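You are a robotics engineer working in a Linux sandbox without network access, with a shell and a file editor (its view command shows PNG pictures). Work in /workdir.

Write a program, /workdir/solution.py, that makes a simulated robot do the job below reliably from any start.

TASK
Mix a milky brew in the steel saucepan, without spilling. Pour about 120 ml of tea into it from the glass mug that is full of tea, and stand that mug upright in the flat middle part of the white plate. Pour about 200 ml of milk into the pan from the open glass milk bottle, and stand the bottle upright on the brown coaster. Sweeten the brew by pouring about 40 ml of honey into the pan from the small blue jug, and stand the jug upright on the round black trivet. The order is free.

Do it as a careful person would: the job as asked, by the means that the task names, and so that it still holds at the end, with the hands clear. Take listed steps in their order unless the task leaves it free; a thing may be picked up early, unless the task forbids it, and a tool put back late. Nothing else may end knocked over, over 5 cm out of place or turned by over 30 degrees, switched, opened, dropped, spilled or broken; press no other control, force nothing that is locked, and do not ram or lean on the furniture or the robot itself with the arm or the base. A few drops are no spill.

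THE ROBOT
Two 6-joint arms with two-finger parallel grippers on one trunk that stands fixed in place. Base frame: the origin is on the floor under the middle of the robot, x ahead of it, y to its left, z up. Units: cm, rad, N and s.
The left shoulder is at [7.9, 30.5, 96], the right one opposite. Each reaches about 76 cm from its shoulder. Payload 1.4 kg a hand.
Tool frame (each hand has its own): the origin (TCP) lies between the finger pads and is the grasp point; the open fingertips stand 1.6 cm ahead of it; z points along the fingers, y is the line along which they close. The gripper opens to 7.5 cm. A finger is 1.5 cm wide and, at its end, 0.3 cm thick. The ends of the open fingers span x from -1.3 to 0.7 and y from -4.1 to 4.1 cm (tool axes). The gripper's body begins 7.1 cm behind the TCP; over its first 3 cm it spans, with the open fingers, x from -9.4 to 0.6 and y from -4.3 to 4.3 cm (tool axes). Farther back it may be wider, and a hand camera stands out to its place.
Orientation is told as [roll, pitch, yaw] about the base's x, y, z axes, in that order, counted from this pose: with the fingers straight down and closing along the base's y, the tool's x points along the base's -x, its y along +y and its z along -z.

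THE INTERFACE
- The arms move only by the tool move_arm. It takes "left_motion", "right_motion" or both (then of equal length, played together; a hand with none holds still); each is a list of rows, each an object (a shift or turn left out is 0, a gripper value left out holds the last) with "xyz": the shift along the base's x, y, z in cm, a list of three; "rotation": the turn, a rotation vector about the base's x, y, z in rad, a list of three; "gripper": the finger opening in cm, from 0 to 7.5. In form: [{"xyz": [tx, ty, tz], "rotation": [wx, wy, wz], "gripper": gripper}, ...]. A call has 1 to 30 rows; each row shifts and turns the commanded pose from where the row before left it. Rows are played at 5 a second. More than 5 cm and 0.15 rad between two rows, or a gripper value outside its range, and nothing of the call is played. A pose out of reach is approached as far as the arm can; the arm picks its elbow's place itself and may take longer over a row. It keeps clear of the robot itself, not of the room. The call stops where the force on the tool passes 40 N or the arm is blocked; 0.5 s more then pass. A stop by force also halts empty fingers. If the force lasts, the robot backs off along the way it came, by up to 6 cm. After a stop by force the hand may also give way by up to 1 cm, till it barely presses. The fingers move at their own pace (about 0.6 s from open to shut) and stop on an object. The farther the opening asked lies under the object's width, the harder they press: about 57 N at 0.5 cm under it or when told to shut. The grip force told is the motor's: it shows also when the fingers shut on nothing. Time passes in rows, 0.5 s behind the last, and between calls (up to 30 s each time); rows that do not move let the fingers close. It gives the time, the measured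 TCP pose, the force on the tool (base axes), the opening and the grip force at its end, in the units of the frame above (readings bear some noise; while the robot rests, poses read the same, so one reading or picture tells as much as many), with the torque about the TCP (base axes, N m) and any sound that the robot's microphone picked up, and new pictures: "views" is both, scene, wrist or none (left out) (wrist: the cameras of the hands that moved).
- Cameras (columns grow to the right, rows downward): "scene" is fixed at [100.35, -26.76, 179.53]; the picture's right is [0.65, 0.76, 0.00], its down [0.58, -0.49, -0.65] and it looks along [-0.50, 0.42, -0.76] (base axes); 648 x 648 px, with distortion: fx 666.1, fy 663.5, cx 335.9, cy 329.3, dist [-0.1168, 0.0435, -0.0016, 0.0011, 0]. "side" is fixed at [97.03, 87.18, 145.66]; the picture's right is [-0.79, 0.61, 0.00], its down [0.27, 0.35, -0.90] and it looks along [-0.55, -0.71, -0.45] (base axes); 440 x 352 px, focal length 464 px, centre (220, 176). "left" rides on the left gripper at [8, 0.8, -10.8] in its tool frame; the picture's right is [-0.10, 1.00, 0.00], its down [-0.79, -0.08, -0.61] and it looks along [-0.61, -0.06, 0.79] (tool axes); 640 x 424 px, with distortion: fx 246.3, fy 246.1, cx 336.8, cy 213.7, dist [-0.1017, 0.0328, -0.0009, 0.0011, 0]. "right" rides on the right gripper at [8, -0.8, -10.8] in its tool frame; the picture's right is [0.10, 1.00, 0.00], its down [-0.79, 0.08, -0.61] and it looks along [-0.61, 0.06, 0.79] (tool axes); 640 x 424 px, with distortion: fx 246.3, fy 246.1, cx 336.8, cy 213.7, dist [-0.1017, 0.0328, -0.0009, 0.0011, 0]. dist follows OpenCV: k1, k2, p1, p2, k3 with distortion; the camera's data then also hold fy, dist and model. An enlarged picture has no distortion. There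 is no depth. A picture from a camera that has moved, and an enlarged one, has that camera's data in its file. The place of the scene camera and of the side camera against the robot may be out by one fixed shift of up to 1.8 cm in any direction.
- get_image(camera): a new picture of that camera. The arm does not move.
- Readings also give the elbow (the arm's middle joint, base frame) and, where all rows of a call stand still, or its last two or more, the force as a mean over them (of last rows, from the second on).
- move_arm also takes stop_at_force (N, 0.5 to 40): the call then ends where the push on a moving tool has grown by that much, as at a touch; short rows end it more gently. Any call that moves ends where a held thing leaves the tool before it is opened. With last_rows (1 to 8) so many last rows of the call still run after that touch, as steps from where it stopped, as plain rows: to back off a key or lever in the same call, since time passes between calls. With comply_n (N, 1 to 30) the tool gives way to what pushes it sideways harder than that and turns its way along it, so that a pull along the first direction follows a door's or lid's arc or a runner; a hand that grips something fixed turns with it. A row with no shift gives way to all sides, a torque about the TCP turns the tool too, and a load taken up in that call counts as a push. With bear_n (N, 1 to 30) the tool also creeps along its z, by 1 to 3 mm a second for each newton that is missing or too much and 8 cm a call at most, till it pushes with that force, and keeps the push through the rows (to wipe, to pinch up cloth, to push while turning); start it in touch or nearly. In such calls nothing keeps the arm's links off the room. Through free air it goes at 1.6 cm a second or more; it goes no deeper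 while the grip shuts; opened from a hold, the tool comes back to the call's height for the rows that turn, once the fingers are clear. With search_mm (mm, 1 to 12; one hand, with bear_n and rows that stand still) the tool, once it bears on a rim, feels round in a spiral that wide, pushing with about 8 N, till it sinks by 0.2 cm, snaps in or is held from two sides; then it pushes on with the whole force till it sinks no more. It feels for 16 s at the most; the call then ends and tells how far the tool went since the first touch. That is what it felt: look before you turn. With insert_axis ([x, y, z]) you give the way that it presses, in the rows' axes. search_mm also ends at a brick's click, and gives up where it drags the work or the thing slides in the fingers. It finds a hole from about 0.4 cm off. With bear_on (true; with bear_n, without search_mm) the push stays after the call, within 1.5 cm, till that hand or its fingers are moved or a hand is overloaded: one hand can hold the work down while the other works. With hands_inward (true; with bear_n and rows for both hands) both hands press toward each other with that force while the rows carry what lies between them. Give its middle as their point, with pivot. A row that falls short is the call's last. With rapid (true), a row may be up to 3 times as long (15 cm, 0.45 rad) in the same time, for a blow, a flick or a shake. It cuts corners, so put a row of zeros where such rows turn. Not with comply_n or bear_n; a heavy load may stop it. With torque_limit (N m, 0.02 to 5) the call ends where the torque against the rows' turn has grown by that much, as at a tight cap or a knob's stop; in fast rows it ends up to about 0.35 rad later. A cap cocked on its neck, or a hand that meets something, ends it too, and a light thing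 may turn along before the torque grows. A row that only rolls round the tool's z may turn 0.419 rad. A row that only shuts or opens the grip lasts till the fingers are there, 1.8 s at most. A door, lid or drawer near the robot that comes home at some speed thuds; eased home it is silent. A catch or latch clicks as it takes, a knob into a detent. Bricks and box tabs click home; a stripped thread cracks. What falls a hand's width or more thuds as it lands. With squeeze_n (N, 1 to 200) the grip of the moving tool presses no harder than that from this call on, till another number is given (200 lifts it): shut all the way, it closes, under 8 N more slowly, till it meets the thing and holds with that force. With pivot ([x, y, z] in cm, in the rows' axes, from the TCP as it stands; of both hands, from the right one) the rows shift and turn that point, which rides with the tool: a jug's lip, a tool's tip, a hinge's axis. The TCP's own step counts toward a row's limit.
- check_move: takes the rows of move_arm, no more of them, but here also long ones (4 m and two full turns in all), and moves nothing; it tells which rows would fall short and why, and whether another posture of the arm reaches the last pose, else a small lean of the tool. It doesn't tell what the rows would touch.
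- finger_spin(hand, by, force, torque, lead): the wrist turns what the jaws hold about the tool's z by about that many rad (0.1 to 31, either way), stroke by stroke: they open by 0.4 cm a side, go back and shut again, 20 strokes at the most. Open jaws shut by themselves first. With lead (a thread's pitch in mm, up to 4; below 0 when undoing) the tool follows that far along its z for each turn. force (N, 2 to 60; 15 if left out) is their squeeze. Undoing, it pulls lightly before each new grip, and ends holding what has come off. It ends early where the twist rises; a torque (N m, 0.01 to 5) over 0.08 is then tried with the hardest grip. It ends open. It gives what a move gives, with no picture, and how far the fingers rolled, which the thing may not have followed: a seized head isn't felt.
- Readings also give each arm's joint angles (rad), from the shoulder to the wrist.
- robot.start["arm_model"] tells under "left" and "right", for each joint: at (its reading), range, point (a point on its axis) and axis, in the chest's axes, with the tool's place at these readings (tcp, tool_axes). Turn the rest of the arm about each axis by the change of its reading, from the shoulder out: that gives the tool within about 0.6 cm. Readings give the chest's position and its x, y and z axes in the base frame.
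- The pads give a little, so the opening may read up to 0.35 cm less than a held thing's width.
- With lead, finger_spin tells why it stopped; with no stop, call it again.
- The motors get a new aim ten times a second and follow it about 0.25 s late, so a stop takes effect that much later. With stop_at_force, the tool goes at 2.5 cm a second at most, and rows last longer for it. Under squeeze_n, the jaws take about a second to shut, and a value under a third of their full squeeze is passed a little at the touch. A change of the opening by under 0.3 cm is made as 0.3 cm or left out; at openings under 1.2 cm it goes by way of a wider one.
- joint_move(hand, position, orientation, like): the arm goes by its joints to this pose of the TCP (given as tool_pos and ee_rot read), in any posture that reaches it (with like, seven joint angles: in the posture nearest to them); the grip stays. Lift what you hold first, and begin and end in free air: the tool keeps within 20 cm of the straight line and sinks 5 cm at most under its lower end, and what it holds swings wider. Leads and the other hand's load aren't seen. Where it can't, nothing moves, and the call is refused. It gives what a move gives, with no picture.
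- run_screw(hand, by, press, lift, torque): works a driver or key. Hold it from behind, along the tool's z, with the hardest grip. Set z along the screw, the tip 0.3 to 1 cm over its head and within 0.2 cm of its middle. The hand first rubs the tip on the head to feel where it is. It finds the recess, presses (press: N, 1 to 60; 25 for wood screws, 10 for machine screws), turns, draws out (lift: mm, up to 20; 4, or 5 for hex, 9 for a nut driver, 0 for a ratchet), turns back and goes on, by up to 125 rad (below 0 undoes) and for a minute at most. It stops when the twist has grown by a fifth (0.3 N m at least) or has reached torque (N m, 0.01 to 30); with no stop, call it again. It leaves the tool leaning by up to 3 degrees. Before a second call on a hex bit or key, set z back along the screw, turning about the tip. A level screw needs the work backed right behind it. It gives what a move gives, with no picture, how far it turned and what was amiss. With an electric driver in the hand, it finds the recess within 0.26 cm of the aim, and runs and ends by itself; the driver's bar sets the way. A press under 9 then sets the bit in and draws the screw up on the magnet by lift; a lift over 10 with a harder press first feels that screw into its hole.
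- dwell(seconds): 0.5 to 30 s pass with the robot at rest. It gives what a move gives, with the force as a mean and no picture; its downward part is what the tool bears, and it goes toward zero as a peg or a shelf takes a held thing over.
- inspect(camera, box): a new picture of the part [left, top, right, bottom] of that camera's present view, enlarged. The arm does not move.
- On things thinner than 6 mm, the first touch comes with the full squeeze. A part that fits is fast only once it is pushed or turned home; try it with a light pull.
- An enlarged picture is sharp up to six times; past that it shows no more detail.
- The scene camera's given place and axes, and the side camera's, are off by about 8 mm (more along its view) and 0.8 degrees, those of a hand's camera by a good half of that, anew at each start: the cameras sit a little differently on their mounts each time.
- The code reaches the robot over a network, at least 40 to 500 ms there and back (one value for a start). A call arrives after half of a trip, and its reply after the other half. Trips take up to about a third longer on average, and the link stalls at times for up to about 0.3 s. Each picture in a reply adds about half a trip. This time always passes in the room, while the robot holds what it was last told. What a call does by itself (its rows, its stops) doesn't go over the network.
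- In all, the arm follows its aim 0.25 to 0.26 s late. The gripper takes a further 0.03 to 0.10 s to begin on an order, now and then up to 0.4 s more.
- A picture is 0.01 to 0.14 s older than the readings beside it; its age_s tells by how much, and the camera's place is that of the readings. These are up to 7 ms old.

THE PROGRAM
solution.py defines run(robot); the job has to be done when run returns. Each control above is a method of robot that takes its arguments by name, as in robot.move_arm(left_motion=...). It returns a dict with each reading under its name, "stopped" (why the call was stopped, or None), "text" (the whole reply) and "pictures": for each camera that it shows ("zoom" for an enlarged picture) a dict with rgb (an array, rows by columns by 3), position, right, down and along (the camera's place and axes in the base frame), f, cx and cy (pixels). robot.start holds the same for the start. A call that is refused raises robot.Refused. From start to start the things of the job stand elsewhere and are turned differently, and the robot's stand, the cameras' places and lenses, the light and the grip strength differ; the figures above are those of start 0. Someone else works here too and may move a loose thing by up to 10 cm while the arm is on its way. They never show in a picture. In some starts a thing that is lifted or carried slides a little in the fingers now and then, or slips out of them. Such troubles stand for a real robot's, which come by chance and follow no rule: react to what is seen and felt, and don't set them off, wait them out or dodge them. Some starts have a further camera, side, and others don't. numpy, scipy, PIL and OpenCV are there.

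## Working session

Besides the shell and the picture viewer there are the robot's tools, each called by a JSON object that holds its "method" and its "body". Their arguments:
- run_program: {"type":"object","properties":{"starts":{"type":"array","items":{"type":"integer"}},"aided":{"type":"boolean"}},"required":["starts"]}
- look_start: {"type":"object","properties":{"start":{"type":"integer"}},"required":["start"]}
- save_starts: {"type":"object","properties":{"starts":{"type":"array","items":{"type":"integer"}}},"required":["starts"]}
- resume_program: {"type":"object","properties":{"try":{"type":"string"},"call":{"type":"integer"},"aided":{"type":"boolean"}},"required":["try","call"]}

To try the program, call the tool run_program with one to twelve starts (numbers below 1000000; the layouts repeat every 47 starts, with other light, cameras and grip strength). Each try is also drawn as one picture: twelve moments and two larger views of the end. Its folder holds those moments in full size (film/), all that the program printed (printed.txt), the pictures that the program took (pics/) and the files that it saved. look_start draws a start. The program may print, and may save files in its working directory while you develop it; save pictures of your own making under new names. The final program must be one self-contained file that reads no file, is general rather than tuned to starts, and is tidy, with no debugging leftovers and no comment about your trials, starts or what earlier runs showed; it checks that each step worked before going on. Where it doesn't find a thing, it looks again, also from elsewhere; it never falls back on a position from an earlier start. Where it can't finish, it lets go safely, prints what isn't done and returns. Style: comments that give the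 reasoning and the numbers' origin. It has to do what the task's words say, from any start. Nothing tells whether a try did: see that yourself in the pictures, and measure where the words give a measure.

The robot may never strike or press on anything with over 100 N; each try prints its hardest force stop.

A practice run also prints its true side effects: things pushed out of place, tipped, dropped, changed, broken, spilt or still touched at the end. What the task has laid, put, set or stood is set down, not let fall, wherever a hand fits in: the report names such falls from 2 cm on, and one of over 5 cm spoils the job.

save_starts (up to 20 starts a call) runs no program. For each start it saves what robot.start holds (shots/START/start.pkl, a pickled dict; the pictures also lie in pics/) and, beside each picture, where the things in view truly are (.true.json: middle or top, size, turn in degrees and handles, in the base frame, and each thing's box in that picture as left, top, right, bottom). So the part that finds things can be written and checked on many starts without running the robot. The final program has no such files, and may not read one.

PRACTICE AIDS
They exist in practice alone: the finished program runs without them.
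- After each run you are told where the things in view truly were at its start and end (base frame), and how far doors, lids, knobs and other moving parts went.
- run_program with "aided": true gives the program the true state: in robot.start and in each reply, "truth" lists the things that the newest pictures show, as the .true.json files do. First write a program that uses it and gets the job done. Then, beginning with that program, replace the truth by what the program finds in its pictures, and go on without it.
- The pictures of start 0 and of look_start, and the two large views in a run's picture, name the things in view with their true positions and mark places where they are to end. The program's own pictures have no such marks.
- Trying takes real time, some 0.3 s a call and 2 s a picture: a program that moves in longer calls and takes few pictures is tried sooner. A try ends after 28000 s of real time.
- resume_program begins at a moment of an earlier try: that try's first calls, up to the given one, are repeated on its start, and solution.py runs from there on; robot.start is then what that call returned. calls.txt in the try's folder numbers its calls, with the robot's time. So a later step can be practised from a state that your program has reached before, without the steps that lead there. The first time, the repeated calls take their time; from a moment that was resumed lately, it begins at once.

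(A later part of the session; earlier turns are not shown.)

```bash
cd /workdir; cat src/d_vision.py src/d_x.py
```

```text
# ---------------------------------------------------------------- pictures

class View:
    """A picture with its camera. `mend` corrects the camera's given pose."""

    def __init__(self, picture, mend=None):
        axes = np.array([picture["right"], picture["down"], picture["along"]], float).T
        self.camera = Pose(np.array(picture["position"], float), axes)
        if mend is not None:
            self.camera = mend @ self.camera
        self.eye = self.camera.p
        self.rgb = picture["rgb"]
        self.focal = np.array([picture["f"], picture.get("fy", picture["f"])])
        self.centre = np.array([picture["cx"], picture["cy"]]) - 0.5
        self.dist = picture.get("dist")
        self.size = np.array(self.rgb.shape[1::-1])
        self.screens = np.zeros((0, 4))  # balls (x, y, z, radius) that may hide things
        self.white = np.zeros(3)         # the tone that colours are counted from
        self._tones, self._edges = {}, {}

    def box_round(self, points):
        """The box, of the picture's own proportions and inside it, that holds the points."""
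        pixels = self.project(points)
        low, high = np.maximum(pixels.min(0), 0), np.minimum(pixels.max(0), self.size)
        half = self.size * np.clip(((high - low) / self.size).max(), 1 / 6, 1) / 2  # sharp up to six times
        middle = np.clip((low + high) / 2, half, self.size - half)
        return [int(v) for v in np.r_[middle - half, middle + half]]

    def project(self, points):
        d = (points - self.eye) @ self.camera.R
        xy = d[..., :2] / np.maximum(d[..., 2:], 1e-3)
        if self.dist is not None:
            k1, k2, p1, p2 = self.dist[:4]
            x, y = xy[..., 0], xy[..., 1]
            r2 = np.minimum(x * x + y * y, 4)
            gain = 1 + k1 * r2 + k2 * r2 * r2
            xy = np.stack([x * gain + 2 * p1 * x * y + p2 * (r2 + 2 * x * x),
                           y * gain + p1 * (r2 + 2 * y * y) + 2 * p2 * x * y], -1)
        return xy * self.focal + self.centre

    def scale(self, point):
        """Pixels to the cm at that point."""
        return self.focal[0] / max((point - self.eye) @ self.camera.R[:, 2], 1)

    def frames(self, pixels):
        return ((pixels > 2) & (pixels < self.size - 3)).all(-1)

    def sees(self, points):
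        return self.frames(self.project(points)) & (sight_gap(self.eye, points, self.screens) > 0)

    def tone(self, blur):
        """The smoothed picture in log units, where shade and colour cast are mere offsets."""
        blur = round(blur * 4) / 4
        if blur not in self._tones:
            self._tones[blur] = cv2.GaussianBlur(np.log(self.rgb.astype(np.float32) + 15), (0, 0), blur)
        return self._tones[blur]

    def colour(self, points, blur=1.0):
        """Brightness, redness (against blue) and greenness at the points, counted from `white`."""
        tone = sample(self.tone(blur), self.project(points)) - self.white
        return tone @ np.array([[1 / 3, 1, -0.5], [1 / 3, 0, 1], [1 / 3, -1, -0.5]])

    def edges(self, blur):
        """Per pixel (cos, sin) of twice the edge normal's angle, times the edge's distinctness.
        Summed along an outline, edges that follow it add up and clutter cancels."""
        blur = round(blur * 2) / 2
        if blur not in self._edges:
            fine = max(0.75, blur / 2)
            gy, gx = (fine * slope for slope in np.gradient(self.tone(fine), axis=(0, 1)))
            xx, yy, xy = (gx * gx).sum(-1), (gy * gy).sum(-1), (gx * gy).sum(-1)
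            field = np.dstack([xx - yy, 2 * xy]) / (xx + yy + FAINT ** 2)[..., None]
            self._edges[blur] = cv2.GaussianBlur(field, (0, 0), max(0.5, 0.7 * blur))
        return self._edges[blur]

    def normals(self, points, tangents):
        """The pixels of an outline, and its normals there."""
        pixels = self.project(points)
        along = unit(self.project(points + 0.02 * tangents) - pixels)
        return pixels, along[..., ::-1] * [1, -1]

    def edge_profile(self, pixels, normals, offsets, blur):
        """How distinct (0 to 1) an edge is at each offset along each normal."""
        step = offsets[1] - offsets[0]
        across = np.r_[offsets[0] - step, offsets, offsets[-1] + step][:, None] * normals[:, None, None]
        along = np.array([-2, 0, 2])[:, None, None] * blur * (normals[:, ::-1] * [-1, 1])[:, None, None]
        grid = pixels[:, None, None] + along + across
        tone = sample(self.tone(blur), grid).mean(1)
        slope = np.linalg.norm(tone[:, 2:] - tone[:, :-2], axis=-1) / (2 * step) * blur
        return slope ** 2 / (slope ** 2 + FAINT ** 2) * self.frames(grid[:, 1, 1:-1])


FAINT = 0.045  # slope of the tone (per blur width) that counts as half an edge; grain stays below it


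def sample(image, pixels):
    flat = pixels.reshape(-1, 2).astype(np.float32)
    padded = np.resize(flat, (len(flat) // 1024 + 1, 1024, 2))
    values = cv2.remap(image, padded, None, cv2.INTER_LINEAR, borderMode=cv2.BORDER_REPLICATE)
    return values.reshape(-1, image.shape[2])[:len(flat)].reshape(pixels.shape[:-1] + image.shape[2:])


def sight_gap(eye, points, balls):
    """By how much the lines of sight to the points miss the balls (..., n, 4)."""
    rays, to_balls = points - eye, balls[..., :3] - eye
    length = np.linalg.norm(rays, axis=-1, keepdims=True)
    along = (rays / length) @ np.swapaxes(to_balls, -1, -2)
    nearest = np.clip(along, 0, length)
    miss = np.sqrt(np.maximum((to_balls ** 2).sum(-1)[..., None, :] - 2 * along * nearest + nearest ** 2, 0))
    return (miss - balls[..., None, :, 3]).min(-1, initial=99.0)


def seen_outline(view, shape, pose, **parts):
    """The shape's outline as the view would show it, in the base frame."""
    points, tangents = shape.outline((view.eye - pose.p) @ pose.R, **parts)
    return pose.carry(points), tangents @ pose.R.T


def match(view, points, tangents, shifts, slack):
    """How well the outline follows edges at each shift, allowing it to be `slack` cm off."""
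    _, normals = view.normals(points, tangents)
    double = np.c_[normals[:, 0] ** 2 - normals[:, 1] ** 2, 2 * normals[:, 0] * normals[:, 1]]
    pixels = view.project(points + shifts[:, None])
    field = sample(view.edges(np.clip(slack * view.scale(points.mean(0)), 1, 10)), pixels)
    return ((field * double).sum(-1) * view.frames(pixels)).mean(-1)


def fit(view, shape, pose, spread, reach):
    """Draws the shape's outline onto the picture's edges, from at most `reach` cm off.
    `spread` is how far the pose may be wrong (three shifts, three turns).
    Gives the pose and the share of its visible outline that lies on edges."""
    middle = np.array([0, 0, shape.height / 2])
    stiffness, moved = 1 / (np.array(spread, float) + 1e-5) ** 2, np.zeros(6)
    scale = view.scale(pose.carry(middle)[0])
    for width in np.geomspace(reach * scale / 2, min(reach * scale / 2, max(0.05 * scale, 1.25)), 7):
        points, tangents = seen_outline(view, shape, pose)
        seen = view.sees(points)
        if seen.sum() < max(10, 0.2 * len(seen)):
            return pose, 0.0
        points, centre = points[seen], pose.carry(middle)[0]
        pixels, normals = view.normals(points, tangents[seen])
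        slopes = np.stack([((view.project(points + 0.01 * e) - pixels) * normals).sum(1) / 0.01 for e in np.eye(3)], -1)
        slopes = np.hstack([slopes, np.cross(points - centre, slopes)])
        blur = float(np.clip(width / 3, 0.75, 3))
        offsets = np.arange(-3 * width, 3 * width + 1e-6, max(0.6 * blur, width / 8))
        profile, step = view.edge_profile(pixels, normals, offsets, blur), np.zeros(6)
        # Each point is drawn to the mean of the edges near it, the harder the more distinct they are.
        for narrowing in np.linspace(1, 0.58, 8):
            window = np.exp(-0.5 * ((offsets - (slopes @ step)[:, None]) / (width * narrowing)) ** 2)
            mass = (profile * window).sum(1)
            aims = (profile * window) @ offsets / (mass + 1e-9)
            weights = mass / (mass + 0.15 * window.sum(1) + 1e-9) / (2 * width ** 2)
            step = np.linalg.solve(slopes.T @ (weights[:, None] * slopes) + np.diag(stiffness),
                                   slopes.T @ (weights * aims) - stiffness * moved)
        moved += step
        R = turn(step[3:]) @ pose.R
        pose = Pose(centre + step[:3] - R @ middle, R)
    return pose, float(np.mean([np.interp(at, offsets, row) for at, row in zip(slopes @ step, profile)]))


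def peaks(shifts, scores, count, apart):
    """Indices of the best scores, no two of them closer than `apart`."""
    scores, found = scores.copy(), []
    while len(found) < count and np.isfinite(scores.max()):
        found.append(scores.argmax())
        scores[np.linalg.norm(shifts - shifts[found[-1]], axis=1) < apart] = -np.inf
    return found


def likeness(view, shape, points):
    """How well (0 to 1) the colour at each point suits the shape."""
    usual, spread = shape.colour
    off = (((view.colour(points, 1.5) - usual) / spread) ** 2).sum(-1)
    return view.frames(view.project(points)) / (1 + (off / 4) ** 2)


def on_edges(view, shape, pose, details=True):
    """How well (up to 1) the outline lies on edges; 0 if too little of it shows."""
    points, tangents = seen_outline(view, shape, pose, details=details)
    seen = view.sees(points)
    return float(match(view, points[seen], tangents[seen], np.zeros((1, 3)), 0.06)[0]) if seen.mean() > 0.25 else 0.0


def judge(view, shape, pose):
    """How sure it is that the thing is there: outline (up to 1) and colour (up to 0.4)."""
    patch = pose.carry(shape.patch)
    plain = view.sees(patch)
    return on_edges(view, shape, pose, not shape.glass) + 0.4 * (likeness(view, shape, patch[plain]).mean() if plain.any() else 0.5)


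def shown(view, shape, pose):
    """The share of the thing's outline that nothing hides."""
    return view.sees(seen_outline(view, shape, pose)[0]).mean()


def label_scores(view, shape, pose, turns):
    """How well the blue of the labels is where it should be with the bottle turned by each of `turns`.
    The front label has blue in every column; the back one is white with a blue border."""
    angles = np.arange(0, 2 * np.pi, 2 * DEG)
    points = pose.carry(heading(angles) * shape.width + np.linspace(2.6, 5.4, 8)[:, None, None] * UP)
    seen = view.sees(points) & ((heading(angles) @ pose.R.T * unit(view.eye - points)).sum(-1) > 0.25)
    blue = np.clip((-0.55 - np.sort(view.colour(points)[..., 1], axis=0)[1]) / 0.15, -1, 1) * seen.mean(0)
    expected = np.interp(np.abs(wrap(angles - turns[:, None])) / DEG, [72, 78, 114, 120, 122, 128], [1, -1, -1, 1, 1, -1])
    return expected @ blue / 75


def turn_scores(view, shape, pose, turns):
    """How well the handle lies on edges with the thing turned by each of `turns` about its axis."""
    if shape.labels:
        return label_scores(view, shape, pose, turns)
    scores = np.zeros(len(turns))
    core = np.array([(0, 0, z, shape.radius(z)) for z in np.arange(2, shape.height - 1)])
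    for i, angle in enumerate(turns):
        turned = pose @ upright(np.zeros(3), angle)
        points, tangents = seen_outline(view, shape, turned, body=False)
        seen = view.sees(points)
        if shape.glass:  # before the glass itself, its streaks would pass for a handle
            seen &= sight_gap(view.eye, view.eye + 2 * (points - view.eye), placed(core, pose)) > 0.1
        if seen.any():
            scores[i] = match(view, points[seen], tangents[seen], np.zeros((1, 3)), 0.15)[0] * seen.sum() / 40
        if not shape.glass:
            scores[i] += 0.4 * likeness(view, shape, turned.carry(np.insert(shape.handle[5:15], 1, 0, axis=1))).mean()
    return scores


def all_round(shape):
    """Turns about the axis that move the thing's outermost point by 0.3 cm each."""
    return np.arange(0, 2 * np.pi, 0.3 / np.hypot(*shape.balls[:, :2].T).max())


def faced(view, shape, pose):
    """The pose turned about its axis so that its details are where the picture has them."""
    if shape.flat:
        return pose
    turns = all_round(shape)
    return pose @ upright(np.zeros(3), turns[turn_scores(view, shape, pose, turns).argmax()])


def candidates(view, shape, tiles, shifts, slack, count, others=None):
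    """The likeliest poses of the thing, best first. Each of the poses `tiles` is tried at all
    `shifts`, which must be small enough to leave the outline much the same.
    Places that one of the things `others` takes up are left out."""
    places, scores, axes = [], [], []
    for tile in tiles:
        patch = tile.carry(shape.patch)
        # Some of the patch may be hidden, so its better half counts.
        colours = np.sort(likeness(view, shape, patch + shifts[:, None]))[:, len(patch) // 2:].mean(-1)
        likely = colours >= 0.4 * colours.max() + 1e-3
        for name, pose in (others or {}).items():
            likely &= np.linalg.norm((tile.p + shifts - pose.p)[:, :2], axis=1) > SHAPES[name].width + shape.width - 3
        if likely.any():
            points, tangents = seen_outline(view, shape, tile, details=False)
            seen = view.sees(points) | (len(tiles) > 1)
            if seen.any():
                scores.append(match(view, points[seen], tangents[seen], shifts[likely], slack) + 0.3 * colours[likely])
                places.append(tile.p + shifts[likely])
                axes += [tile.R] * likely.sum()
    if not places:
        return []
    places, scores = np.vstack(places), np.concatenate(scores)
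    return [Pose(places[i], axes[i]) for i in peaks(places, scores, count, 4 * slack)]


def locate(view, shape, guess, across, tilt=0.07, others=None, roam=0.0, turned=False):
    """Finds the thing near a guess that is up to `across` cm and about `tilt` rad off. It may also
    have been moved `roam` cm over the worktop, or `turned`. Gives its pose and judge's verdict."""
    sight = middle_of(shape, guess) - view.eye
    distance, along = np.linalg.norm(sight), unit(sight)
    side = unit(np.cross(along, view.camera.R[:, 1]))
    across = max(across, 3.0 * (roam > 0))
    step = max(0.15, across / 10)
    shifts = grid(span(across, step), span(across, step), span(min(across, 0.1 * distance), 0.05 * distance))
    shifts = shifts @ np.array([side, np.cross(along, side), along])
    tiles = [guess.shifted(by) for by in grid(span(roam, 5), span(roam, 5), [0]) if np.hypot(*by[:2]) < roam + 3]
    best = guess, 0.0
    for pose in candidates(view, shape, tiles, shifts, 0.8 * step, 3 + 2 * (roam > 0), others):
        pose = faced(view, shape, pose) if turned else pose
        pose, _ = fit(view, shape, pose, [min(across, 1.0)] * 3 + [tilt, tilt, 0.15], 0.15 + 1.2 * step + 3 * tilt)
        best = max(best, (pose, judge(view, shape, pose)), key=lambda pair: pair[1])
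    return best


def follow(view, shape, guess, shifts, spread, details=True):
    """Finds the thing at one of small `shifts` from where it was; the least shift wins a tie."""
    points, tangents = seen_outline(view, shape, guess, details=details)
    seen = view.sees(points)
    if not seen.any():
        return guess, 0.0
    scores = match(view, points[seen], tangents[seen], shifts, 0.08) - 0.04 * np.linalg.norm(shifts, axis=1)
    pose, _ = fit(view, shape, guess.shifted(shifts[scores.argmax()]), spread, 0.2 + 4 * max(spread[3:5]))
    return pose, judge(view, shape, pose)


def middle_of(shape, pose):
    return pose.p + pose.R[..., 2] * shape.height / 2


def at_height(view, point, height):
    """The point slid along the line of sight to that height: a picture tells distance poorly."""
    return view.eye + (point - view.eye) * (height - view.eye[2]) / (point[2] - view.eye[2])


def stood(view, shape, pose, height):
    """The seen pose made upright and brought to the height that the thing stands at."""
    middle = at_height(view, middle_of(shape, pose), height + shape.height / 2)
    return upright(np.r_[middle[:2], height], azimuth_of(pose.R[:, 0]))


def resect(view, seen, things):
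    """Where a hand's camera truly is among the things, from the directions in which it saw them.
    Gives the turn that mends its axes, and the shift from its given place to that among the things."""
    bearings = unit(np.array([middle_of(SHAPES[name], pose) - view.eye for name, pose in seen.items()]))
    places = np.array([middle_of(SHAPES[name], things[name]) - view.eye for name in seen])

    def misfit(x):  # in units of what each may be off: bearings 0.4 deg, the hand 4 deg, the map 3 cm, height 0.5 cm
        off = (bearings @ turn(x[:3]).T - unit(places - x[3:])) / 0.007
        return np.r_[off.ravel(), x[:3] / 0.07, x[3:] / [3.0, 3.0, 0.5]]

    x = least_squares(misfit, np.zeros(6), loss="cauchy", f_scale=1.5, x_scale=[0.02] * 3 + [1] * 3).x
    return turn(x[:3]), x[3:]


def worktop_tone(view):
    """The median tone of the worktop, which is mostly bare."""
    points = grid(np.arange(42, 80, 2.0), np.arange(-40, 50, 2.0), [COUNTER])
    return np.median(sample(view.tone(1), view.project(points[view.sees(points)])), 0)


class Fingers:
    """The outline of the open fingers as their hand's camera sees it (tool frame)."""
    height = 0.0
    LOWER_EDGE = spline([(0.7, 3.98, 1.22), (0.7, 4.19, -0.08), (0.7, 4.55, -1.78), (0.7, 5.31, -3.58), (0.7, 6.0, -5.28)], 22)
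    UPPER_EDGE = spline([(-0.68, 3.75, 1.22), (-1.83, 3.75, -0.08), (-2.79, 3.75, -1.38), (-3.57, 3.75, -2.58)], 14)

    def outline(self, eye):
        edges = [edge * [1, side, 1] for edge in (self.LOWER_EDGE, self.UPPER_EDGE) for side in (-1, 1)]
        return np.vstack(edges), unit(np.vstack([np.gradient(edge, axis=0) for edge in edges]))


def mount_error(view, tool):
    """The correction (tool frame) that makes the hand's camera see the fingers where they are."""
    shifts = grid(*[span(1.5, 0.1)] * 3)
    scores = match(view, *seen_outline(view, Fingers(), tool), shifts, 0.08) - 0.02 * (shifts ** 2).sum(1)
    seen, _ = fit(view, Fingers(), tool.shifted(shifts[scores.argmax()]), [0.4] * 3 + [0.005] * 3, 0.15)
    return seen.inverse() @ tool




# ---------------------------------------------------------------- gauging

def slid_down(view, shape, pose):
    """How far below `pose` the held mug has slid. Clear glass takes on whatever is behind it,
    so only the edges of its thick foot count, and no slide is likeliest."""
    points, tangents = shape.outline((view.eye - pose.p) @ pose.R)
    marks = (points[:, 2] < 1.4) & (np.abs(tangents[:, 2]) < 0.5)
    if not marks.any():
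        return 0.0
    drops = np.arange(-0.9, 2.0, 0.03)
    scores = match(view, pose.carry(points[marks]), tangents[marks] @ pose.R.T, -drops[:, None] * pose.R[:, 2], 0.05)
    best = (scores - 0.08 * np.minimum(np.abs(drops) / 0.3, 1) - 0.03 * np.abs(drops)).argmax()
    slid_down.dev = scores[best], np.where(np.abs(drops - drops[best]) > 0.25, scores, -1).max()  # DEV
    return float(drops[best]) if scores[best] > 0.15 else 0.0


def swung(view, shape, tool, hold):
    """The hold of the jug or bottle, which may have slid, and swung about the line between the pads.
    It changes only if the outline then fits well, and clearly better."""
    shifts, tried = grid(span(0.8, 0.1), [0], span(0.8, 0.1)) @ tool.R.T, []
    for angle in span(24 * DEG, 2 * DEG):
        guess = tool @ Pose(np.zeros(3), turn([0, 1, 0], angle)) @ hold
        points, tangents = seen_outline(view, shape, guess)
        seen = view.sees(points)
        if seen.any():
            scores = match(view, points[seen], tangents[seen], shifts, 0.08) - 0.04 * np.linalg.norm(shifts, axis=1)
            tried.append((scores.max() - 0.1 * abs(angle) - min(0.7 * abs(angle), 0.05), guess.shifted(shifts[scores.argmax()])))
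    if not tried:
        return hold
    found, _ = fit(view, shape, max(tried, key=lambda pair: pair[0])[1], [0.2] * 3 + [0.02, 0.02, 0.04], 0.3)
    now, before = on_edges(view, shape, found), on_edges(view, shape, tool @ hold)
    swung.dev = now, before  # DEV
    return tool.inverse() @ found if now > max(before + 0.06, 0.42 if shape.glass else 0.5) else hold


def amber_area(view, pose):
    """How much (square cm) of the jug's spout shows honey: a band, under 1 cm high, that is
    redder than both the jug's dark inside above it and its blue wall below."""
    step = 0.05
    points = grid(np.arange(-4.9, -2.0, step), span(1.4, step), [SHAPES["jug"].height - 0.1])
    above, here, below = (view.colour(pose.carry(points + [x, 0, 0]), 0.75)[:, 1] for x in (0.8, 0, -0.8))
    return float(np.clip((here - np.maximum(above, below) - 0.25) / 0.2, 0, 1).sum() * step ** 2)


def liquid_volume(view, shape, pose, expected, doubt):
    """What an upright glass vessel holds, by the edge that its level draws on the near wall."""
    levels = np.arange(2.0, 11.5, 0.03)
    azimuths = azimuth_of((view.eye - pose.p) @ pose.R) + span(57 * DEG, 3 * DEG)
    outward = heading(azimuths) * (shape.radius(levels) - 0.25)[:, None, None]  # the glass is that thick
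    heights = levels[:, None] - outward @ pose.R[2] / pose.R[2, 2]  # the level stays level if the vessel leans
    points = pose.carry(outward + heights[..., None] * UP)
    bare = ~shape.labelled(azimuths, heights, 0.3) & view.frames(view.project(points))
    step = view.colour(points - 0.12 * pose.R[:, 2]) - view.colour(points + 0.12 * pose.R[:, 2])
    if shape.labels:  # milk hides all behind it, so its level is the lowest edge of any kind
        strength = np.tanh(np.linalg.norm(step, axis=-1) / 0.1)
    else:  # tea takes the blue out of whatever is behind it, and leaves the red
        strength = 0.6 * np.tanh(step @ [-1, 1 / 2, 1 / 3] / 0.15) + 0.4 * np.tanh(step[..., 1] / 0.1)
    scores = (strength * bare).sum(1) / (bare.sum(1) + 3)
    if shape.labels:
        scores = scores - 0.5 * np.r_[np.zeros(10), np.maximum.accumulate(np.maximum(scores - 0.3, 0))[:-10]]
    volumes = shape.volume(levels)
    best = (scores - 0.1 * np.minimum(((volumes - expected) / doubt) ** 2, 3)).argmax()
    liquid_volume.dev = scores[best], np.where(np.abs(levels - levels[best]) > 0.4, scores, -1).max()  # DEV
    return float(volumes[best]) if scores[best] > 0.2 else None
```

```bash
cd /workdir/dev; cat spy.py p11.py build.sh ctx.sh show.py th2.py sl.py; ls ../runs | tail -30
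```

```text
# ---- development wrapper
import pickle, sys, traceback, time
WAIT={}
np.set_printoptions(precision=2, suppress=True, linewidth=220)
exec('''NAMES={'glass mug':'mug','steel saucepan':'pan','glass milk bottle':'bottle','milk jug':'jug','white plate':'plate','coaster':'coaster','trivet':'trivet'}''')
def truth_map(truth):
    T={}
    for t in truth or []:
        n=NAMES.get(t['name'])
        if not n or n in T: continue
        c=np.array(t.get('centre',t.get('top')),float);y=np.radians(t['yaw'])
        c=c-heading(y)*{'mug':1.2,'pan':9.2,'jug':1.85}.get(n,0);c[2]=t['foot_top_z'][0] if 'foot_top_z' in t else 90
        T[n]=upright(c,y)
    return T
LOG=[];OUT=[sys.stdout];VIEWS=[]
TR=[0]
def say(*a,**k):
    print(*[str(x)[:90] for x in a],file=OUT[0],**k);print(*a)
    TR[0]+=a[0]=='Trouble:'
    if TR[0]>=4 and a[0]=='Trouble:': raise RuntimeError('dev stop')
def jpg(rgb): return cv2.imencode('.jpg',rgb,[cv2.IMWRITE_JPEG_QUALITY,96,cv2.IMWRITE_JPEG_SAMPLING_FACTOR,cv2.IMWRITE_JPEG_SAMPLING_FACTOR_444])[1]
def keep(tag,view,name=None,pose=None,**more):
    "log a view with a fitted pose"
    if not hasattr(view,'_jpg'): view._jpg=jpg(view.rgb)
    VIEWS.append(dict(tag=tag,call=len(LOG),jpg=view._jpg,cam=tuple(view.camera),focal=view.focal,centre=view.centre,dist=view.dist,white=view.white,
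        screens=view.screens.astype(np.float32),name=name,pose=None if pose is None else tuple(pose),**more))
    return len(VIEWS)-1
class Spy:
    def __init__(s,robot): s._r=robot;s.start=robot.start;s.Refused=robot.Refused;s.truth=truth_map(robot.start.get('truth'));s.raw=robot.start.get('truth')
    def __getattr__(s,k):
        f=getattr(s._r,k)
        def g(**kw):
            if len(LOG)>760: raise RuntimeError('dev cap')
            t0=time.time();r=f(**kw);WAIT[k]=WAIT.get(k,0)+time.time()-t0;s.last=r;LOG.append((k,kw,{a:b for a,b in r.items() if a!='pictures'}))
            if r.get('truth'): s.truth.update(truth_map(r['truth']));s.raw=r['truth']
            if k=='move_arm':
                h='left' if 'left_motion' in kw else 'right'
                print(f"   #{len(LOG)} t={r['time_s']} {h} n={len(kw[h+'_motion'])}",np.array(r[h+'_tool_pos']),'F',np.array(r[h+'_contact_force']),'w',r[h+'_grip_width'],r[h+'_grasp_force'],r['stopped'] or '',
                      *[f'{a}: {b}' for a,b in r.items() if not a.startswith(('left_','right_','chest')) and a not in('pictures','text','time_s','stopped','truth') and 'allow a turn' not in a])
            return r
        return g
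_run=globals().get('run')
def run(robot):
    OUT[0]=sys.stdout;sys.stdout=open('out.txt','w')
    try: (globals().get('main') or _run)(Spy(robot))
    except Exception: traceback.print_exc(file=sys.stdout);print(traceback.format_exc(limit=-2)[-400:],file=OUT[0])
    print('wait',{k:round(v) for k,v in WAIT.items()},'cpu',round(time.process_time()))
    pickle.dump((LOG,VIEWS),open('log.pkl','wb'));sys.stdout.close();sys.stdout=OUT[0]
def main(robot):
    C=Cook(robot)
    _s=C.survey
    def survey():
        _s()
        if robot.truth and not hasattr(C,'told'):
            C.told=1
            for n,p in C.things.items(): print('map',n,p.p-robot.truth[n].p,round(wrap(azimuth_of(p.R[:,0])-azimuth_of(robot.truth[n].R[:,0]))/DEG))
    C.survey=survey
    C.work()
    say('t',round(max(a.time for a in C.arms.values())),'calls',len(LOG))
#!/bin/bash
cd /workdir/src; cat [a-g]_*.py > ../dev/sol.py; cat ../dev/sol.py "${@/#/../dev/}" > ../solution.py
#!/bin/bash
# ctx.sh run pattern before after [nth]
f=$(ls -d /workdir/runs/*$1 | tail -1)/out.txt; n=$(grep -n "$2" $f | sed -n "${5:-1}p" | cut -d: -f1)
sed -n "$((n-$3)),$((n+$4))p" $f | sed 's/stopped in row/STOP/; s/; the commanded.*//; s/  */ /g' | cut -c1-${W:-135}
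from sol import *
import pickle,sys,glob
np.set_printoptions(precision=2,suppress=True,linewidth=200)
def last(s): return sorted(glob.glob(f'/workdir/runs/*_start{s}'))[-1] if str(s).isdigit() else sorted(glob.glob(f'/workdir/runs/{s}*'),key=len)[0]
def logs(s): return pickle.load(open(last(s)+'/log.pkl','rb'))
def view(d):
    c=Pose(*d['cam']);v=View(dict(rgb=cv2.imdecode(d['jpg'],1),position=c.p,right=c.R[:,0],down=c.R[:,1],along=c.R[:,2],f=d['focal'][0],fy=d['focal'][1],cx=d['centre'][0]+.5,cy=d['centre'][1]+.5,dist=d['dist']))
    v.white=d['white'];v.screens=d['screens'].astype(float);return v
def dots(im,v,P,col,r=1.2):
    for u in v.project(P):
        if np.abs(u).max()<3000: cv2.circle(im,(int(u[0]*16),int(u[1]*16)),int(r*16),col,-1,cv2.LINE_AA,4)
def drawn(v,items=(),marks=None):
    im=v.rgb[:,:,::-1].copy()
    for n,p in items:
        P,_=seen_outline(v,SHAPES[n],p);ok=v.sees(P);dots(im,v,P[ok],(0,255,0));dots(im,v,P[~ok],(0,0,255),.8)
    if marks is not None: dots(im,v,np.array(marks),(255,255,0),1)
    return im[::-1,::-1].copy() if v.camera.R[2,1]>0.05 else im
def sheet(items,cols=4,w=480,out='/workdir/viz/m.png'):
    from mont import montage
    montage([(t,im[:,:,::-1]) for t,im in items],out,cols,w)
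def pic(d,over=True): return drawn(view(d),[(d['name'],Pose(*d['pose']))] if over and d['pose'] is not None else [],d.get('marks') if over else None)
if __name__=='__main__':
    items=[]
    for s in sys.argv[1].split(','):
        L,V=logs(s);sel=sys.argv[2] if len(sys.argv)>2 else ''
        if sel=='?': print([(i,d['tag'],d['name']) for i,d in enumerate(V)]);continue
        idx=eval(sel) if sel[:1] in '[r' and sel[:2]!='re' and sel[:2]!='ri' and sel else [i for i,d in enumerate(V) if __import__('re').search(sel,f"{d['tag']} {d['name']}")]
        items+=[(f"{s}/{i} {V[i]['tag']}",pic(V[i],len(sys.argv)<6)) for i in idx if i<len(V)]
    if items: sheet(items[:40],*[int(a) for a in sys.argv[3:5]])
from show import *
exec(open('truthmap.py').read())
# true middle of a held thing in the tool frame, by call
def tool_of(r,h): return Pose(np.array(r[h+'_tool_pos']),Rotation.from_euler('xyz',r[h+'_ee_rot']).as_matrix()@np.diag([-1.,1,-1]))
L,V=logs(sys.argv[1]);n=sys.argv[2];h=sys.argv[3];a,b=map(int,sys.argv[4:6])
for i in range(b):
    k,kw,r=L[i];t=[t for t in r.get('truth') or [] if NAMES.get(t['name'])==n]
    if h+'_tool_pos' in r: T=tool_of(r,h);w=r[h+'_grip_width']
    if t and i>=a-1:
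        t=t[0];print(i+1,k[:4],'w',w,'mid',t['centre'],'tool',(np.array(t['centre'])-T.p)@T.R,'tilt',t['tilt'],'yaw',t['yaw'],'pitch',round(np.degrees(np.arcsin(-T.R[2,2]))))
from show import *
# opening by time in each hold
for s in sys.argv[1].split(','):
    L,V=logs(s);names={d['call']:d['name'] for d in V if d['tag']=='hold'};cur=None;out=[]
    for i,(k,kw,r) in enumerate(L):
        if k=='move_arm':
            h='left' if 'left_motion' in kw else 'right';w=r[h+'_grip_width'];g=kw[h+'_motion'][0].get('gripper')
            if g==0: cur=[names.get(i+2,'?')[0],r['time_s'],w,f'{w}',h]
            elif cur and h==cur[4]:
                if g or w<4: out.append(f"{cur[0]}[{cur[3]}{' LOST' if w<4 else ''} /{r['time_s']-cur[1]:.0f}s]");cur=None
                elif abs(w-cur[2])>0.035: cur[3]+=f" {w}@{r['time_s']-cur[1]:.0f}";cur[2]=w
    print(s[1:3]+'/'+s[9:],' '.join(out[:9]))
025_start0
025_start1
025_start10
025_start4
025_start6
025_start8
026_start0
026_start1
026_start10
026_start4
026_start53
026_start8
027_start0
027_start1
027_start10
027_start4
027_start53
027_start8
028_start0
028_start1
028_start12
028_start13
028_start14
028_start15
028_start16
028_start17
028_start19
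028_start26
028_start3
028_start8
```

```bash
cd /workdir/dev; export OMP_NUM_THREADS=1 OPENBLAS_NUM_THREADS=1; ./build.sh spy.py p11.py; for s in 1 8 12 14 15 16 17; do echo "== $s"; grep -v '^   #' ../runs/028_start$s/out.txt | grep -E "^(Trouble|errand|shut|pour|put|down|confirm|top|gauge|Not|mug|bottle|jug)" | cut -c1-110 | tr '\n' '|' | sed 's/  */ /g' | cut -c1-2600; echo; done; python3 sl.py 028_start1,028_start8,028_start12,028_start14,028_start15,028_start16,028_start17,028_start0
```

```text
== 1
errand jug -0.38 left 8.5 False [39.66 -9.83 90. ]|shut jug 5.96|put jug [39.66 -9.83 90. ] 2.0|down [ 0.25 -0.12 -0.13] [-0.57 0.49] -1.0|confirm jug scene [-0.3 -0.03 0. ] 0.12007802858412397 0.86|errand jug 0.11 right 8.9 True [39.66 -9.83 90. ]|shut jug 5.99|pour jug 1.89|top jug 88.9 read 89.8|jug top 88.9|put jug [39.66 -9.83 90. ] 2.18|down [-0.08 0.1 -0.03] [-0.37 -0.81] -1.2|confirm jug scene [-0.36 -0.28 0. ] -0.2045318756415784 0.91|errand jug 0.6 right 8.4 False None|shut jug 6.08|put jug [ 77.36 -16.22 91.8 ] 1.32|down [0.69 0.19 0.17] [-1.59 -0.18] -1.6|confirm jug scene [-0.22 -0.11 0. ] -0.4689289613578234 0.9|errand mug 2.01 right 6.0 True None|shut mug 7.18|pour mug 1.93|gauge mug 205 199 [0.78 0.53]|top mug 61.3 read 61.4|gauge mug 133 142 [0.8 0.34]|top mug 69.5 read 69.4|gauge mug 81 89 [0.93 0.27]|top mug 70.8 read 70.3|gauge mug 79 79 [0.93 0.26]|mug 199 -> 120 bias 2.3|put mug [ 47.83 -39.32 90.8 ] 2.19|down [ 0.07 -0.19 0.11] [-0.63 0.47] 0.4|confirm mug scene [-0.02 0.13 0. ] -0.036809105389003206 0.77|errand bottle 0.9 left 10.8 True None|shut bottle 6.44|pour bottle 0.87|gauge bottle 355 329 [0.82 0.39]|Trouble: the bottle has swung in the fingers, and needs another way of pouring|pour bottle -1.4|Trouble: held like this, the bottle can't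 be tilted over the pan|pour bottle -1.4|Trouble: held like this, the bottle can't be tilted over the pan|put bottle [53.41 39.97 90. ] 2.06|down [ 0.3 -0.14 -0.25] [-0.63 0.36] -0.5|confirm bottle scene [ 0.24 -0.56 0. ] 2.6509719441032162 1.01|errand bottle 0.94 left 10.8 True None|shut bottle 6.41|pour bottle 0.78|gauge bottle 329 327 [0.86 0.18]|Trouble: the bottle has swung in the fingers, and needs another way of pouring|

== 8
errand jug 1.51 right 8.9 True [ 38.38 -11.57 90. ]|shut jug 5.97|pour jug 1.97|top jug 83.5 read 84.1|jug top 83.5|put jug [ 38.38 -11.57 90. ] 2.2|down [ 0.03 -0.02 -0.03] [-0.79 -0.35] -0.9|confirm jug scene [-0.08 0.07 0. ] 2.107311894445103 0.99|errand jug 2.11 right 8.4 False None|shut jug 6.1|put jug [ 69.97 -27.98 91.8 ] 2.07|down [-0.37 0.16 0.3 ] [ 0.39 -0.06] -3.3|confirm jug scene [-0.7 0.34 0. ] -8.229175716569776 0.86|errand mug 1.92 right 6.0 True None|shut mug 7.38|pour mug 1.88|gauge mug 205 200 [0.92 0.5 ]|top mug 61.2 read 61.2|gauge mug 134 149 [0.9 0.25]|top mug 70.2 read 70.4|gauge mug 82 87 [0.92 0.42]|mug 200 -> 113 bias 2.8|put mug [ 49.25 -41.12 90.8 ] 2.18|down [-0.05 0.02 -0.45] [0.02 0.09] 1.0|confirm mug scene [ 0.35 -0.08 0. ] -6.489448010578534 0.93|errand bottle 0.58 right 10.8 True None|shut bottle 6.61|pour bottle 0.99|gauge bottle 355 333 [0.75 0.26]|Trouble: the right hand stays 2.4 cm short of its aim|pour bottle 0.67|gauge bottle 333 334 [0.62 0.22]|top bottle 87.2 read 86.9|gauge bottle 224 227 [0.77 0.42]|Trouble: the bottle has slid too far in the fingers, and is to be taken anew|put bottle [40.21 13.75 90. ] 2.01|down [0.17 0.02 0.15] [-1.03 -0.25] -1.3|confirm bottle scene [-1.19 0.7 0. ] 5.139880794030687 0.68|errand bottle 0.58 right 10.8 True None|shut bottle 6.89|pour bottle 1.04|gauge bottle 227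 233 [0.86 0.07]|top bottle 92.2 read 92.4|gauge bottle 136 162 [0.62 0.56]|top bottle 93.8 read 93.8|gauge bottle 134 127 [0.72 0.56]|bottle 333 -> 206 bias 6.1|put bottle [45.95 26.38 90.6 ] 0.61|down [0.78 1.27 1.33] [-1.93 -2.93] -3.7|confirm bottle scene [-2.17 0.04 0. ] 29.166197286526035 0.3|confirm bottle side [-1.75 -2.87 0. ] -3.5170919259684297 0.77|

== 12
errand jug -0.47 left 8.9 True [43.28 21.47 90. ]|shut jug 6.01|pour jug 1.97|top jug 87.3 read 83.7|jug top 87.3|put jug [43.28 21.47 90. ] 2.17|down [-0.5 -0.01 -0.06] [ 0.58 -0.03] 0.8|confirm jug scene [ 0.08 -0.24 0. ] 1.0502118437211907 0.86|errand jug 0.01 right 8.4 False None|shut jug 6.11|put jug [73.88 -0.63 91.8 ] 0.11|down [0.86 0.21 0.28] [-2.23 -0.76] -2.4|confirm jug scene [-1. 0.49 0. ] -5.5547637582319105 0.8|errand mug 1.67 left 6.0 True None|shut mug 7.19|pour mug 2.02|gauge mug 205 197 [0.53 0.22]|top mug 61.6 read 61.6|gauge mug 131 132 [0.72 0.22]|top mug 68.7 read 68.9|gauge mug 79 84 [0.78 0.23]|mug 197 -> 113 bias 0.9|put mug [ 53.91 -11.11 90.8 ] 2.2|down [ 0.21 -0.45 0.15] [-0.93 1.02] -0.5|confirm mug scene [-0.23 0.25 0. ] -2.0550936271085014 0.88|errand bottle 1.13 left 10.8 True None|shut bottle 6.16|Trouble: the bottle slipped out of the left hand|confirm bottle scene [-0.99 -0.95 0. ] 3.4735417833548623 0.96|errand bottle 1.04 left 10.8 True None|shut bottle 6.33|pour bottle 1.0|gauge bottle 355 331 [0.88 0.31]|Trouble: the bottle has swung in the fingers, and needs another way of pouring|pour bottle -0.03|gauge bottle 331 335 [0.88 0.54]|top bottle 87.1 read 87.1|gauge bottle 225 224 [0.56 0.62]|top bottle 92.2 read 92.2|gauge bottle 134 134 [0.76 0.4 ]|bottle 331 -> 197 bias 5.0|put bottle [52.35 49.21 90.6 ] 2.11|down [ 0.35 -0.16 -0.27] [-0.78 0.39] -0.3|confirm bottle scene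 [ 0.12 -0.05 0. ] -1.0549128908837666 0.58|

== 14
errand jug 0.12 left 8.9 True [43.98 21.38 90. ]|shut jug 5.97|Trouble: the jug slipped out of the left hand|confirm jug scene [-0.57 2.13 0. ] -0.4159010938291365 0.92|errand jug 0.65 left 8.9 True [43.98 15.38 90. ]|shut jug 5.99|pour jug 1.96|top jug 86.2 read 86.6|jug top 86.2|put jug [43.98 15.38 90. ] 2.1|down [ 0.14 -0.04 0.01] [-0.4 0.65] -1.6|confirm jug scene [0.1 0.17 0. ] -1.6659389683309334 0.9|errand jug 1.16 right 8.4 False None|shut jug 6.13|put jug [74.1 -7.36 91.8 ] 1.04|down [-0.42 -0.24 0.09] [0.9 0.14] -0.2|confirm jug scene [0.3 0.1 0. ] -4.822840224229831 0.84|errand mug 0.08 left 6.0 True [43.98 3.38 90. ]|shut mug 7.21|pour mug 2.02|gauge mug 205 196 [0.81 0.49]|top mug 61.7 read 61.6|gauge mug 130 130 [0.7 0.28]|top mug 68.6 read 68.9|gauge mug 78 73 [0.91 0.78]|mug 196 -> 123 bias -0.7|put mug [43.98 3.38 90. ] 1.97|down [ 0.23 -0.28 0.39] [-1.11 1.25] -0.5|confirm mug scene [-0.48 0.44 0. ] 0.8633324360973706 0.91|errand mug 2.13 right 6.0 False None|shut mug 6.94|put mug [ 54.74 -23.22 90.8 ] 2.19|down [ 0.25 0.05 -0.26] [-0.94 -0.27] -0.1|confirm mug scene [-0.08 -0.33 0. ] -2.910942159809852 0.85|errand bottle 0.92 left 10.8 True None|shut bottle 6.48|pour bottle 0.9|gauge bottle 355 327 [0.82 0.33]|top bottle 87.6 read 87.2|gauge bottle 217 150 [0.72 0.55]|top bottle 88.9 read 88.6|gauge bottle 127 117 [0.73 0.56]|bottle 327 -> 209 bias 0.7|put bottle [45.33 43.92 90.6 ] 2.06|down [1.29 1.18 1.53] [-4.89 -2.52] -7.9|confirm bottle scene [-1.21 1.73 0. ] -5.533672995548171 0.63|errand bottle 2.14 left 10.8 False None|Trouble: the left hand doesn't see the bottle before it|confirm bottle scene [ 0.02 -0.03 0. ] -0.4084389335519641 0.63|errand bottle 2.14 left 10.8 False None|shut bottle 6.08|put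 bottle [45.92 44.41 90.6 ] 2.1|down [ 0.23 0.21 -0.08] [-0.66 -0.39] -0.3|confirm bottle scene [-0.09 -0.5 0. ] 18.787183209853744 0.63|

== 15
errand jug 1.07 right 8.4 False [42.09 16.59 90. ]|shut jug 6.1|put jug [42.09 16.59 90. ] 2.1|down [0.04 0.14 0.08] [-0.37 -0.65] -0.4|confirm jug scene [-0.25 -0.45 0. ] 0.3151016940693172 0.8|errand jug 1.57 left 8.9 True [42.09 16.59 90. ]|shut jug 5.99|pour jug 2.05|top jug 83.1 read 84.1|jug top 83.1|put jug [42.09 16.59 90. ] 2.11|down [0.03 0. 0.06] [-0.37 0.37] -0.4|confirm jug scene [0.05 0.1 0. ] 2.4703314288461566 0.79|errand jug 2.12 right 8.4 False None|shut jug 6.09|put jug [68.68 -0.99 91.8 ] 1.72|down [ 0.44 0.31 -0.01] [-1.27 -0.61] -1.6|confirm jug scene [-0. -0.51 0. ] 0.9756152442999365 0.79|errand mug 1.32 left 6.0 True None|shut mug 7.07|pour mug 2.02|gauge mug 205 199 [0.51 0.3 ]|top mug 61.3 read 61.0|gauge mug 133 150 [0.75 0.28]|top mug 70.5 read 70.5|gauge mug 81 84 [0.84 0.22]|mug 199 -> 115 bias 2.7|put mug [ 48.28 -19.5 90.8 ] 2.2|down [ 0.43 -0.57 0.68] [-1.48 1.97] -0.8|confirm mug scene [0.24 0.5 0. ] 2.1304647796242784 0.89|errand bottle 1.55 left 10.8 True None|shut bottle 6.47|Trouble: the bottle slipped out of the left hand|confirm bottle scene [-2.15 0.36 0. ] -10.946579446484042 0.93|errand bottle 1.59 left 10.8 True None|shut bottle 6.45|pour bottle 1.54|gauge bottle 355 328 [0.84 0.23]|Trouble: the bottle slipped out of the left hand|confirm bottle scene [-0.45 3.38 0. ] 2.749616540365493 0.53|confirm bottle side [-0.17 4.44 0. ] 108.85990196640537 0.85|errand bottle -1.87 left 10.8 True None|Not done: bottle|

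== 16
errand jug 1.08 right 8.4 False [42.1 11.83 90. ]|shut jug 6.1|Trouble: the jug slipped out of the right hand|confirm jug scene [-0.96 -1.26 0. ] 1.6117327529855887 1.03|errand jug 1.08 right 8.4 False [42.1 11.83 90. ]|shut jug 6.1|put jug [42.1 11.83 90. ] 2.09|down [ 0.12 0.2 -0.18] [-0.62 -0.58] -0.7|confirm jug scene [ 0.09 -0.12 0. ] 0.7127974938667071 1.05|errand jug 1.57 left 8.9 True [42.1 11.83 90. ]|shut jug 5.98|pour jug 2.04|top jug 84.6 read 86.0|jug top 84.6|put jug [42.1 11.83 90. ] 2.14|down [-0.23 0.15 -0.13] [-0.23 0.08] -0.2|confirm jug scene [ 0.4 -0.38 0. ] -1.8201289173231756 1.08|errand jug 2.08 right 8.4 False None|shut jug 6.1|put jug [70.07 -3.21 91.8 ] 2.15|down [0.89 0.25 0.53] [-2.27 -0.61] -1.7|confirm jug scene [-0.91 0.28 0. ] 2.2002317311545236 0.86|errand mug 1.53 left 6.0 True None|shut mug 7.13|pour mug 2.02|gauge mug 205 213 [0.88 0.37]|top mug 59.4 read 59.3|gauge mug 147 169 [0.81 0.42]|top mug 69.6 read 70.0|gauge mug 95 92 [0.93 0.3 ]|mug 213 -> 121 bias 2.9|put mug [ 45.9 -24.97 90.8 ] 2.19|down [-0.02 -0.02 0.52] [-0.37 0.75] -1.6|confirm mug scene [-0.34 0.38 0. ] 1.184853690103912 0.95|errand bottle 1.69 left 10.8 True None|shut bottle 6.51|Trouble: the bottle slipped out of the left hand|confirm bottle scene [-3.08 -0.12 0. ] -7.849245310953073 0.66|errand bottle 1.53 left 10.8 True None|shut bottle 6.41|Trouble: the bottle slipped out of the left hand|confirm bottle scene [-3.05 -0.65 0. ] -17.24198251516426 0.63|errand bottle 1.59 left 10.8 True None|shut bottle 6.44|pour bottle 1.43|gauge bottle 355 333 [0.87 0.22]|top bottle 87.2 read 86.3|gauge bottle 223 304 [0.68 0.5 ]|top bottle 93.5 read 93.6|gauge bottle 194 243 [0.65 0.48]|top bottle 99.5 read 99.8|gauge bottle 136 178 [0.52 0.46]|Trouble: the bottle has slid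 too far in the fingers, and is to be taken anew|

== 17
errand jug 1.01 left 8.4 False [41.44 -6.48 90. ]|shut jug 6.1|put jug [41.44 -6.48 90. ] 2.06|down [ 0.31 -0.36 0.36] [-0.59 0.57] -0.4|confirm jug scene [-0.43 -0.04 0. ] 0.6583642469490578 0.87|errand jug 1.51 right 8.9 True [41.44 -6.48 90. ]|shut jug 5.98|pour jug 1.96|top jug 83.9 read 84.7|jug top 83.9|put jug [41.44 -6.48 90. ] 2.17|down [ 0.03 0.07 -0.04] [-0.26 -0.27] -1.5|confirm jug scene [ 0.49 -0.19 0. ] -2.177320616485647 0.89|errand jug 1.8 right 8.4 False None|shut jug 6.1|put jug [ 70.55 -28.07 91.8 ] 2.1|down [0.37 0.1 0.08] [-0.96 0.02] -1.2|confirm jug scene [ 0.27 -0.58 0. ] -1.7163536946909537 0.89|errand mug 1.03 right 6.0 True None|shut mug 6.95|pour mug 2.02|gauge mug 205 203 [0.81 0.34]|top mug 60.9 read 60.8|gauge mug 137 151 [0.85 0.38]|top mug 69.7 read 69.9|gauge mug 85 90 [0.92 0.27]|mug 203 -> 112 bias 2.7|put mug [ 49.58 -41.1 90.8 ] 2.19|down [ 0.33 -0.15 -0.18] [-1.17 0.28] 0.0|confirm mug scene [0.13 0.09 0. ] 1.4134233677598658 0.96|errand bottle 0.53 left 10.8 False [41.44 -0.48 90. ]|shut bottle 6.4|put bottle [41.44 -0.48 90. ] 2.06|down [ 0.04 -0.1 -0.06] [-0.19 0.24] 0.5|confirm bottle scene [-0.03 0.04 0. ] -3.2547521032445834 1.04|errand bottle 1.04 right 10.8 True None|shut bottle 6.48|pour bottle 0.96|gauge bottle 355 330 [0.69 0.44]|top bottle 87.4 read 87.2|gauge bottle 220 246 [0.78 0.46]|top bottle 93.8 read 93.6|gauge bottle 134 139 [0.76 0.56]|bottle 330 -> 192 bias 6.7|put bottle [39.88 18.45 90.6 ] 2.05|Trouble: stopped in row 6 (right hand): the arm was blocked; the commanded pose is now the measured one|put bottle [39.88 18.45 90.6 ] 2.05|down [0.09 0.85 0.29] [-0.05 -1.75] 0.8|confirm bottle scene [ 1.48 -1.53 0. ] 92.80847828700217 0.78|

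28/1 j[5.96 /25s] j[5.99 /88s] j[6.08 /40s] m[7.18 /110s] b[6.44 6.37@28 6.05@35 6.01@63 /67s]
28/8 j[5.97 /82s] j[6.1 6.05@10 /44s] m[7.38 /92s] b[6.61 6.38@7 6.15@28 5.92@74 5.54@84 5.36@93 5.13@98 /120s] b[6.89 6.7@15 6.54@57 /100s]
28/12 j[6.01 /108s] j[6.11 6.07@37 /49s] m[7.19 6.99@11 6.94@17 /111s] b[6.16 6.03@4 LOST /7s] b[6.33 5.99@17 5.95@47 /142s]
28/14 j[5.97 LOST /5s] j[5.99 /73s] j[6.13 6.05@8 /37s] m[7.21 7.02@5 6.89@12 6.72@41 /63s] m[6.94 6.75@4 6.67@10 /22s] b[6.48 6.24@30 5.97@33 5.78@39 5.16@58 4.86@62 /79s] b[6.08 /19s]
28/15 j[6.1 /22s] j[5.99 /66s] j[6.09 /31s] m[7.07 /74s] b[6.47 LOST /6s] b[6.45 5.52@24 LOST /30s]
28/16 j[6.1 LOST /5s] j[6.1 /21s] j[5.98 /76s] j[6.1 /34s] m[7.13 6.96@36 /79s] b[6.51 LOST /6s] b[6.41 LOST /6s]
28/17 j[6.1 /28s] j[5.98 /86s] j[6.1 /41s] m[6.95 /92s] b[6.4 /40s] b[6.48 /105s]
28/0 j[5.99 LOST /6s] j[6.02 /80s]
```

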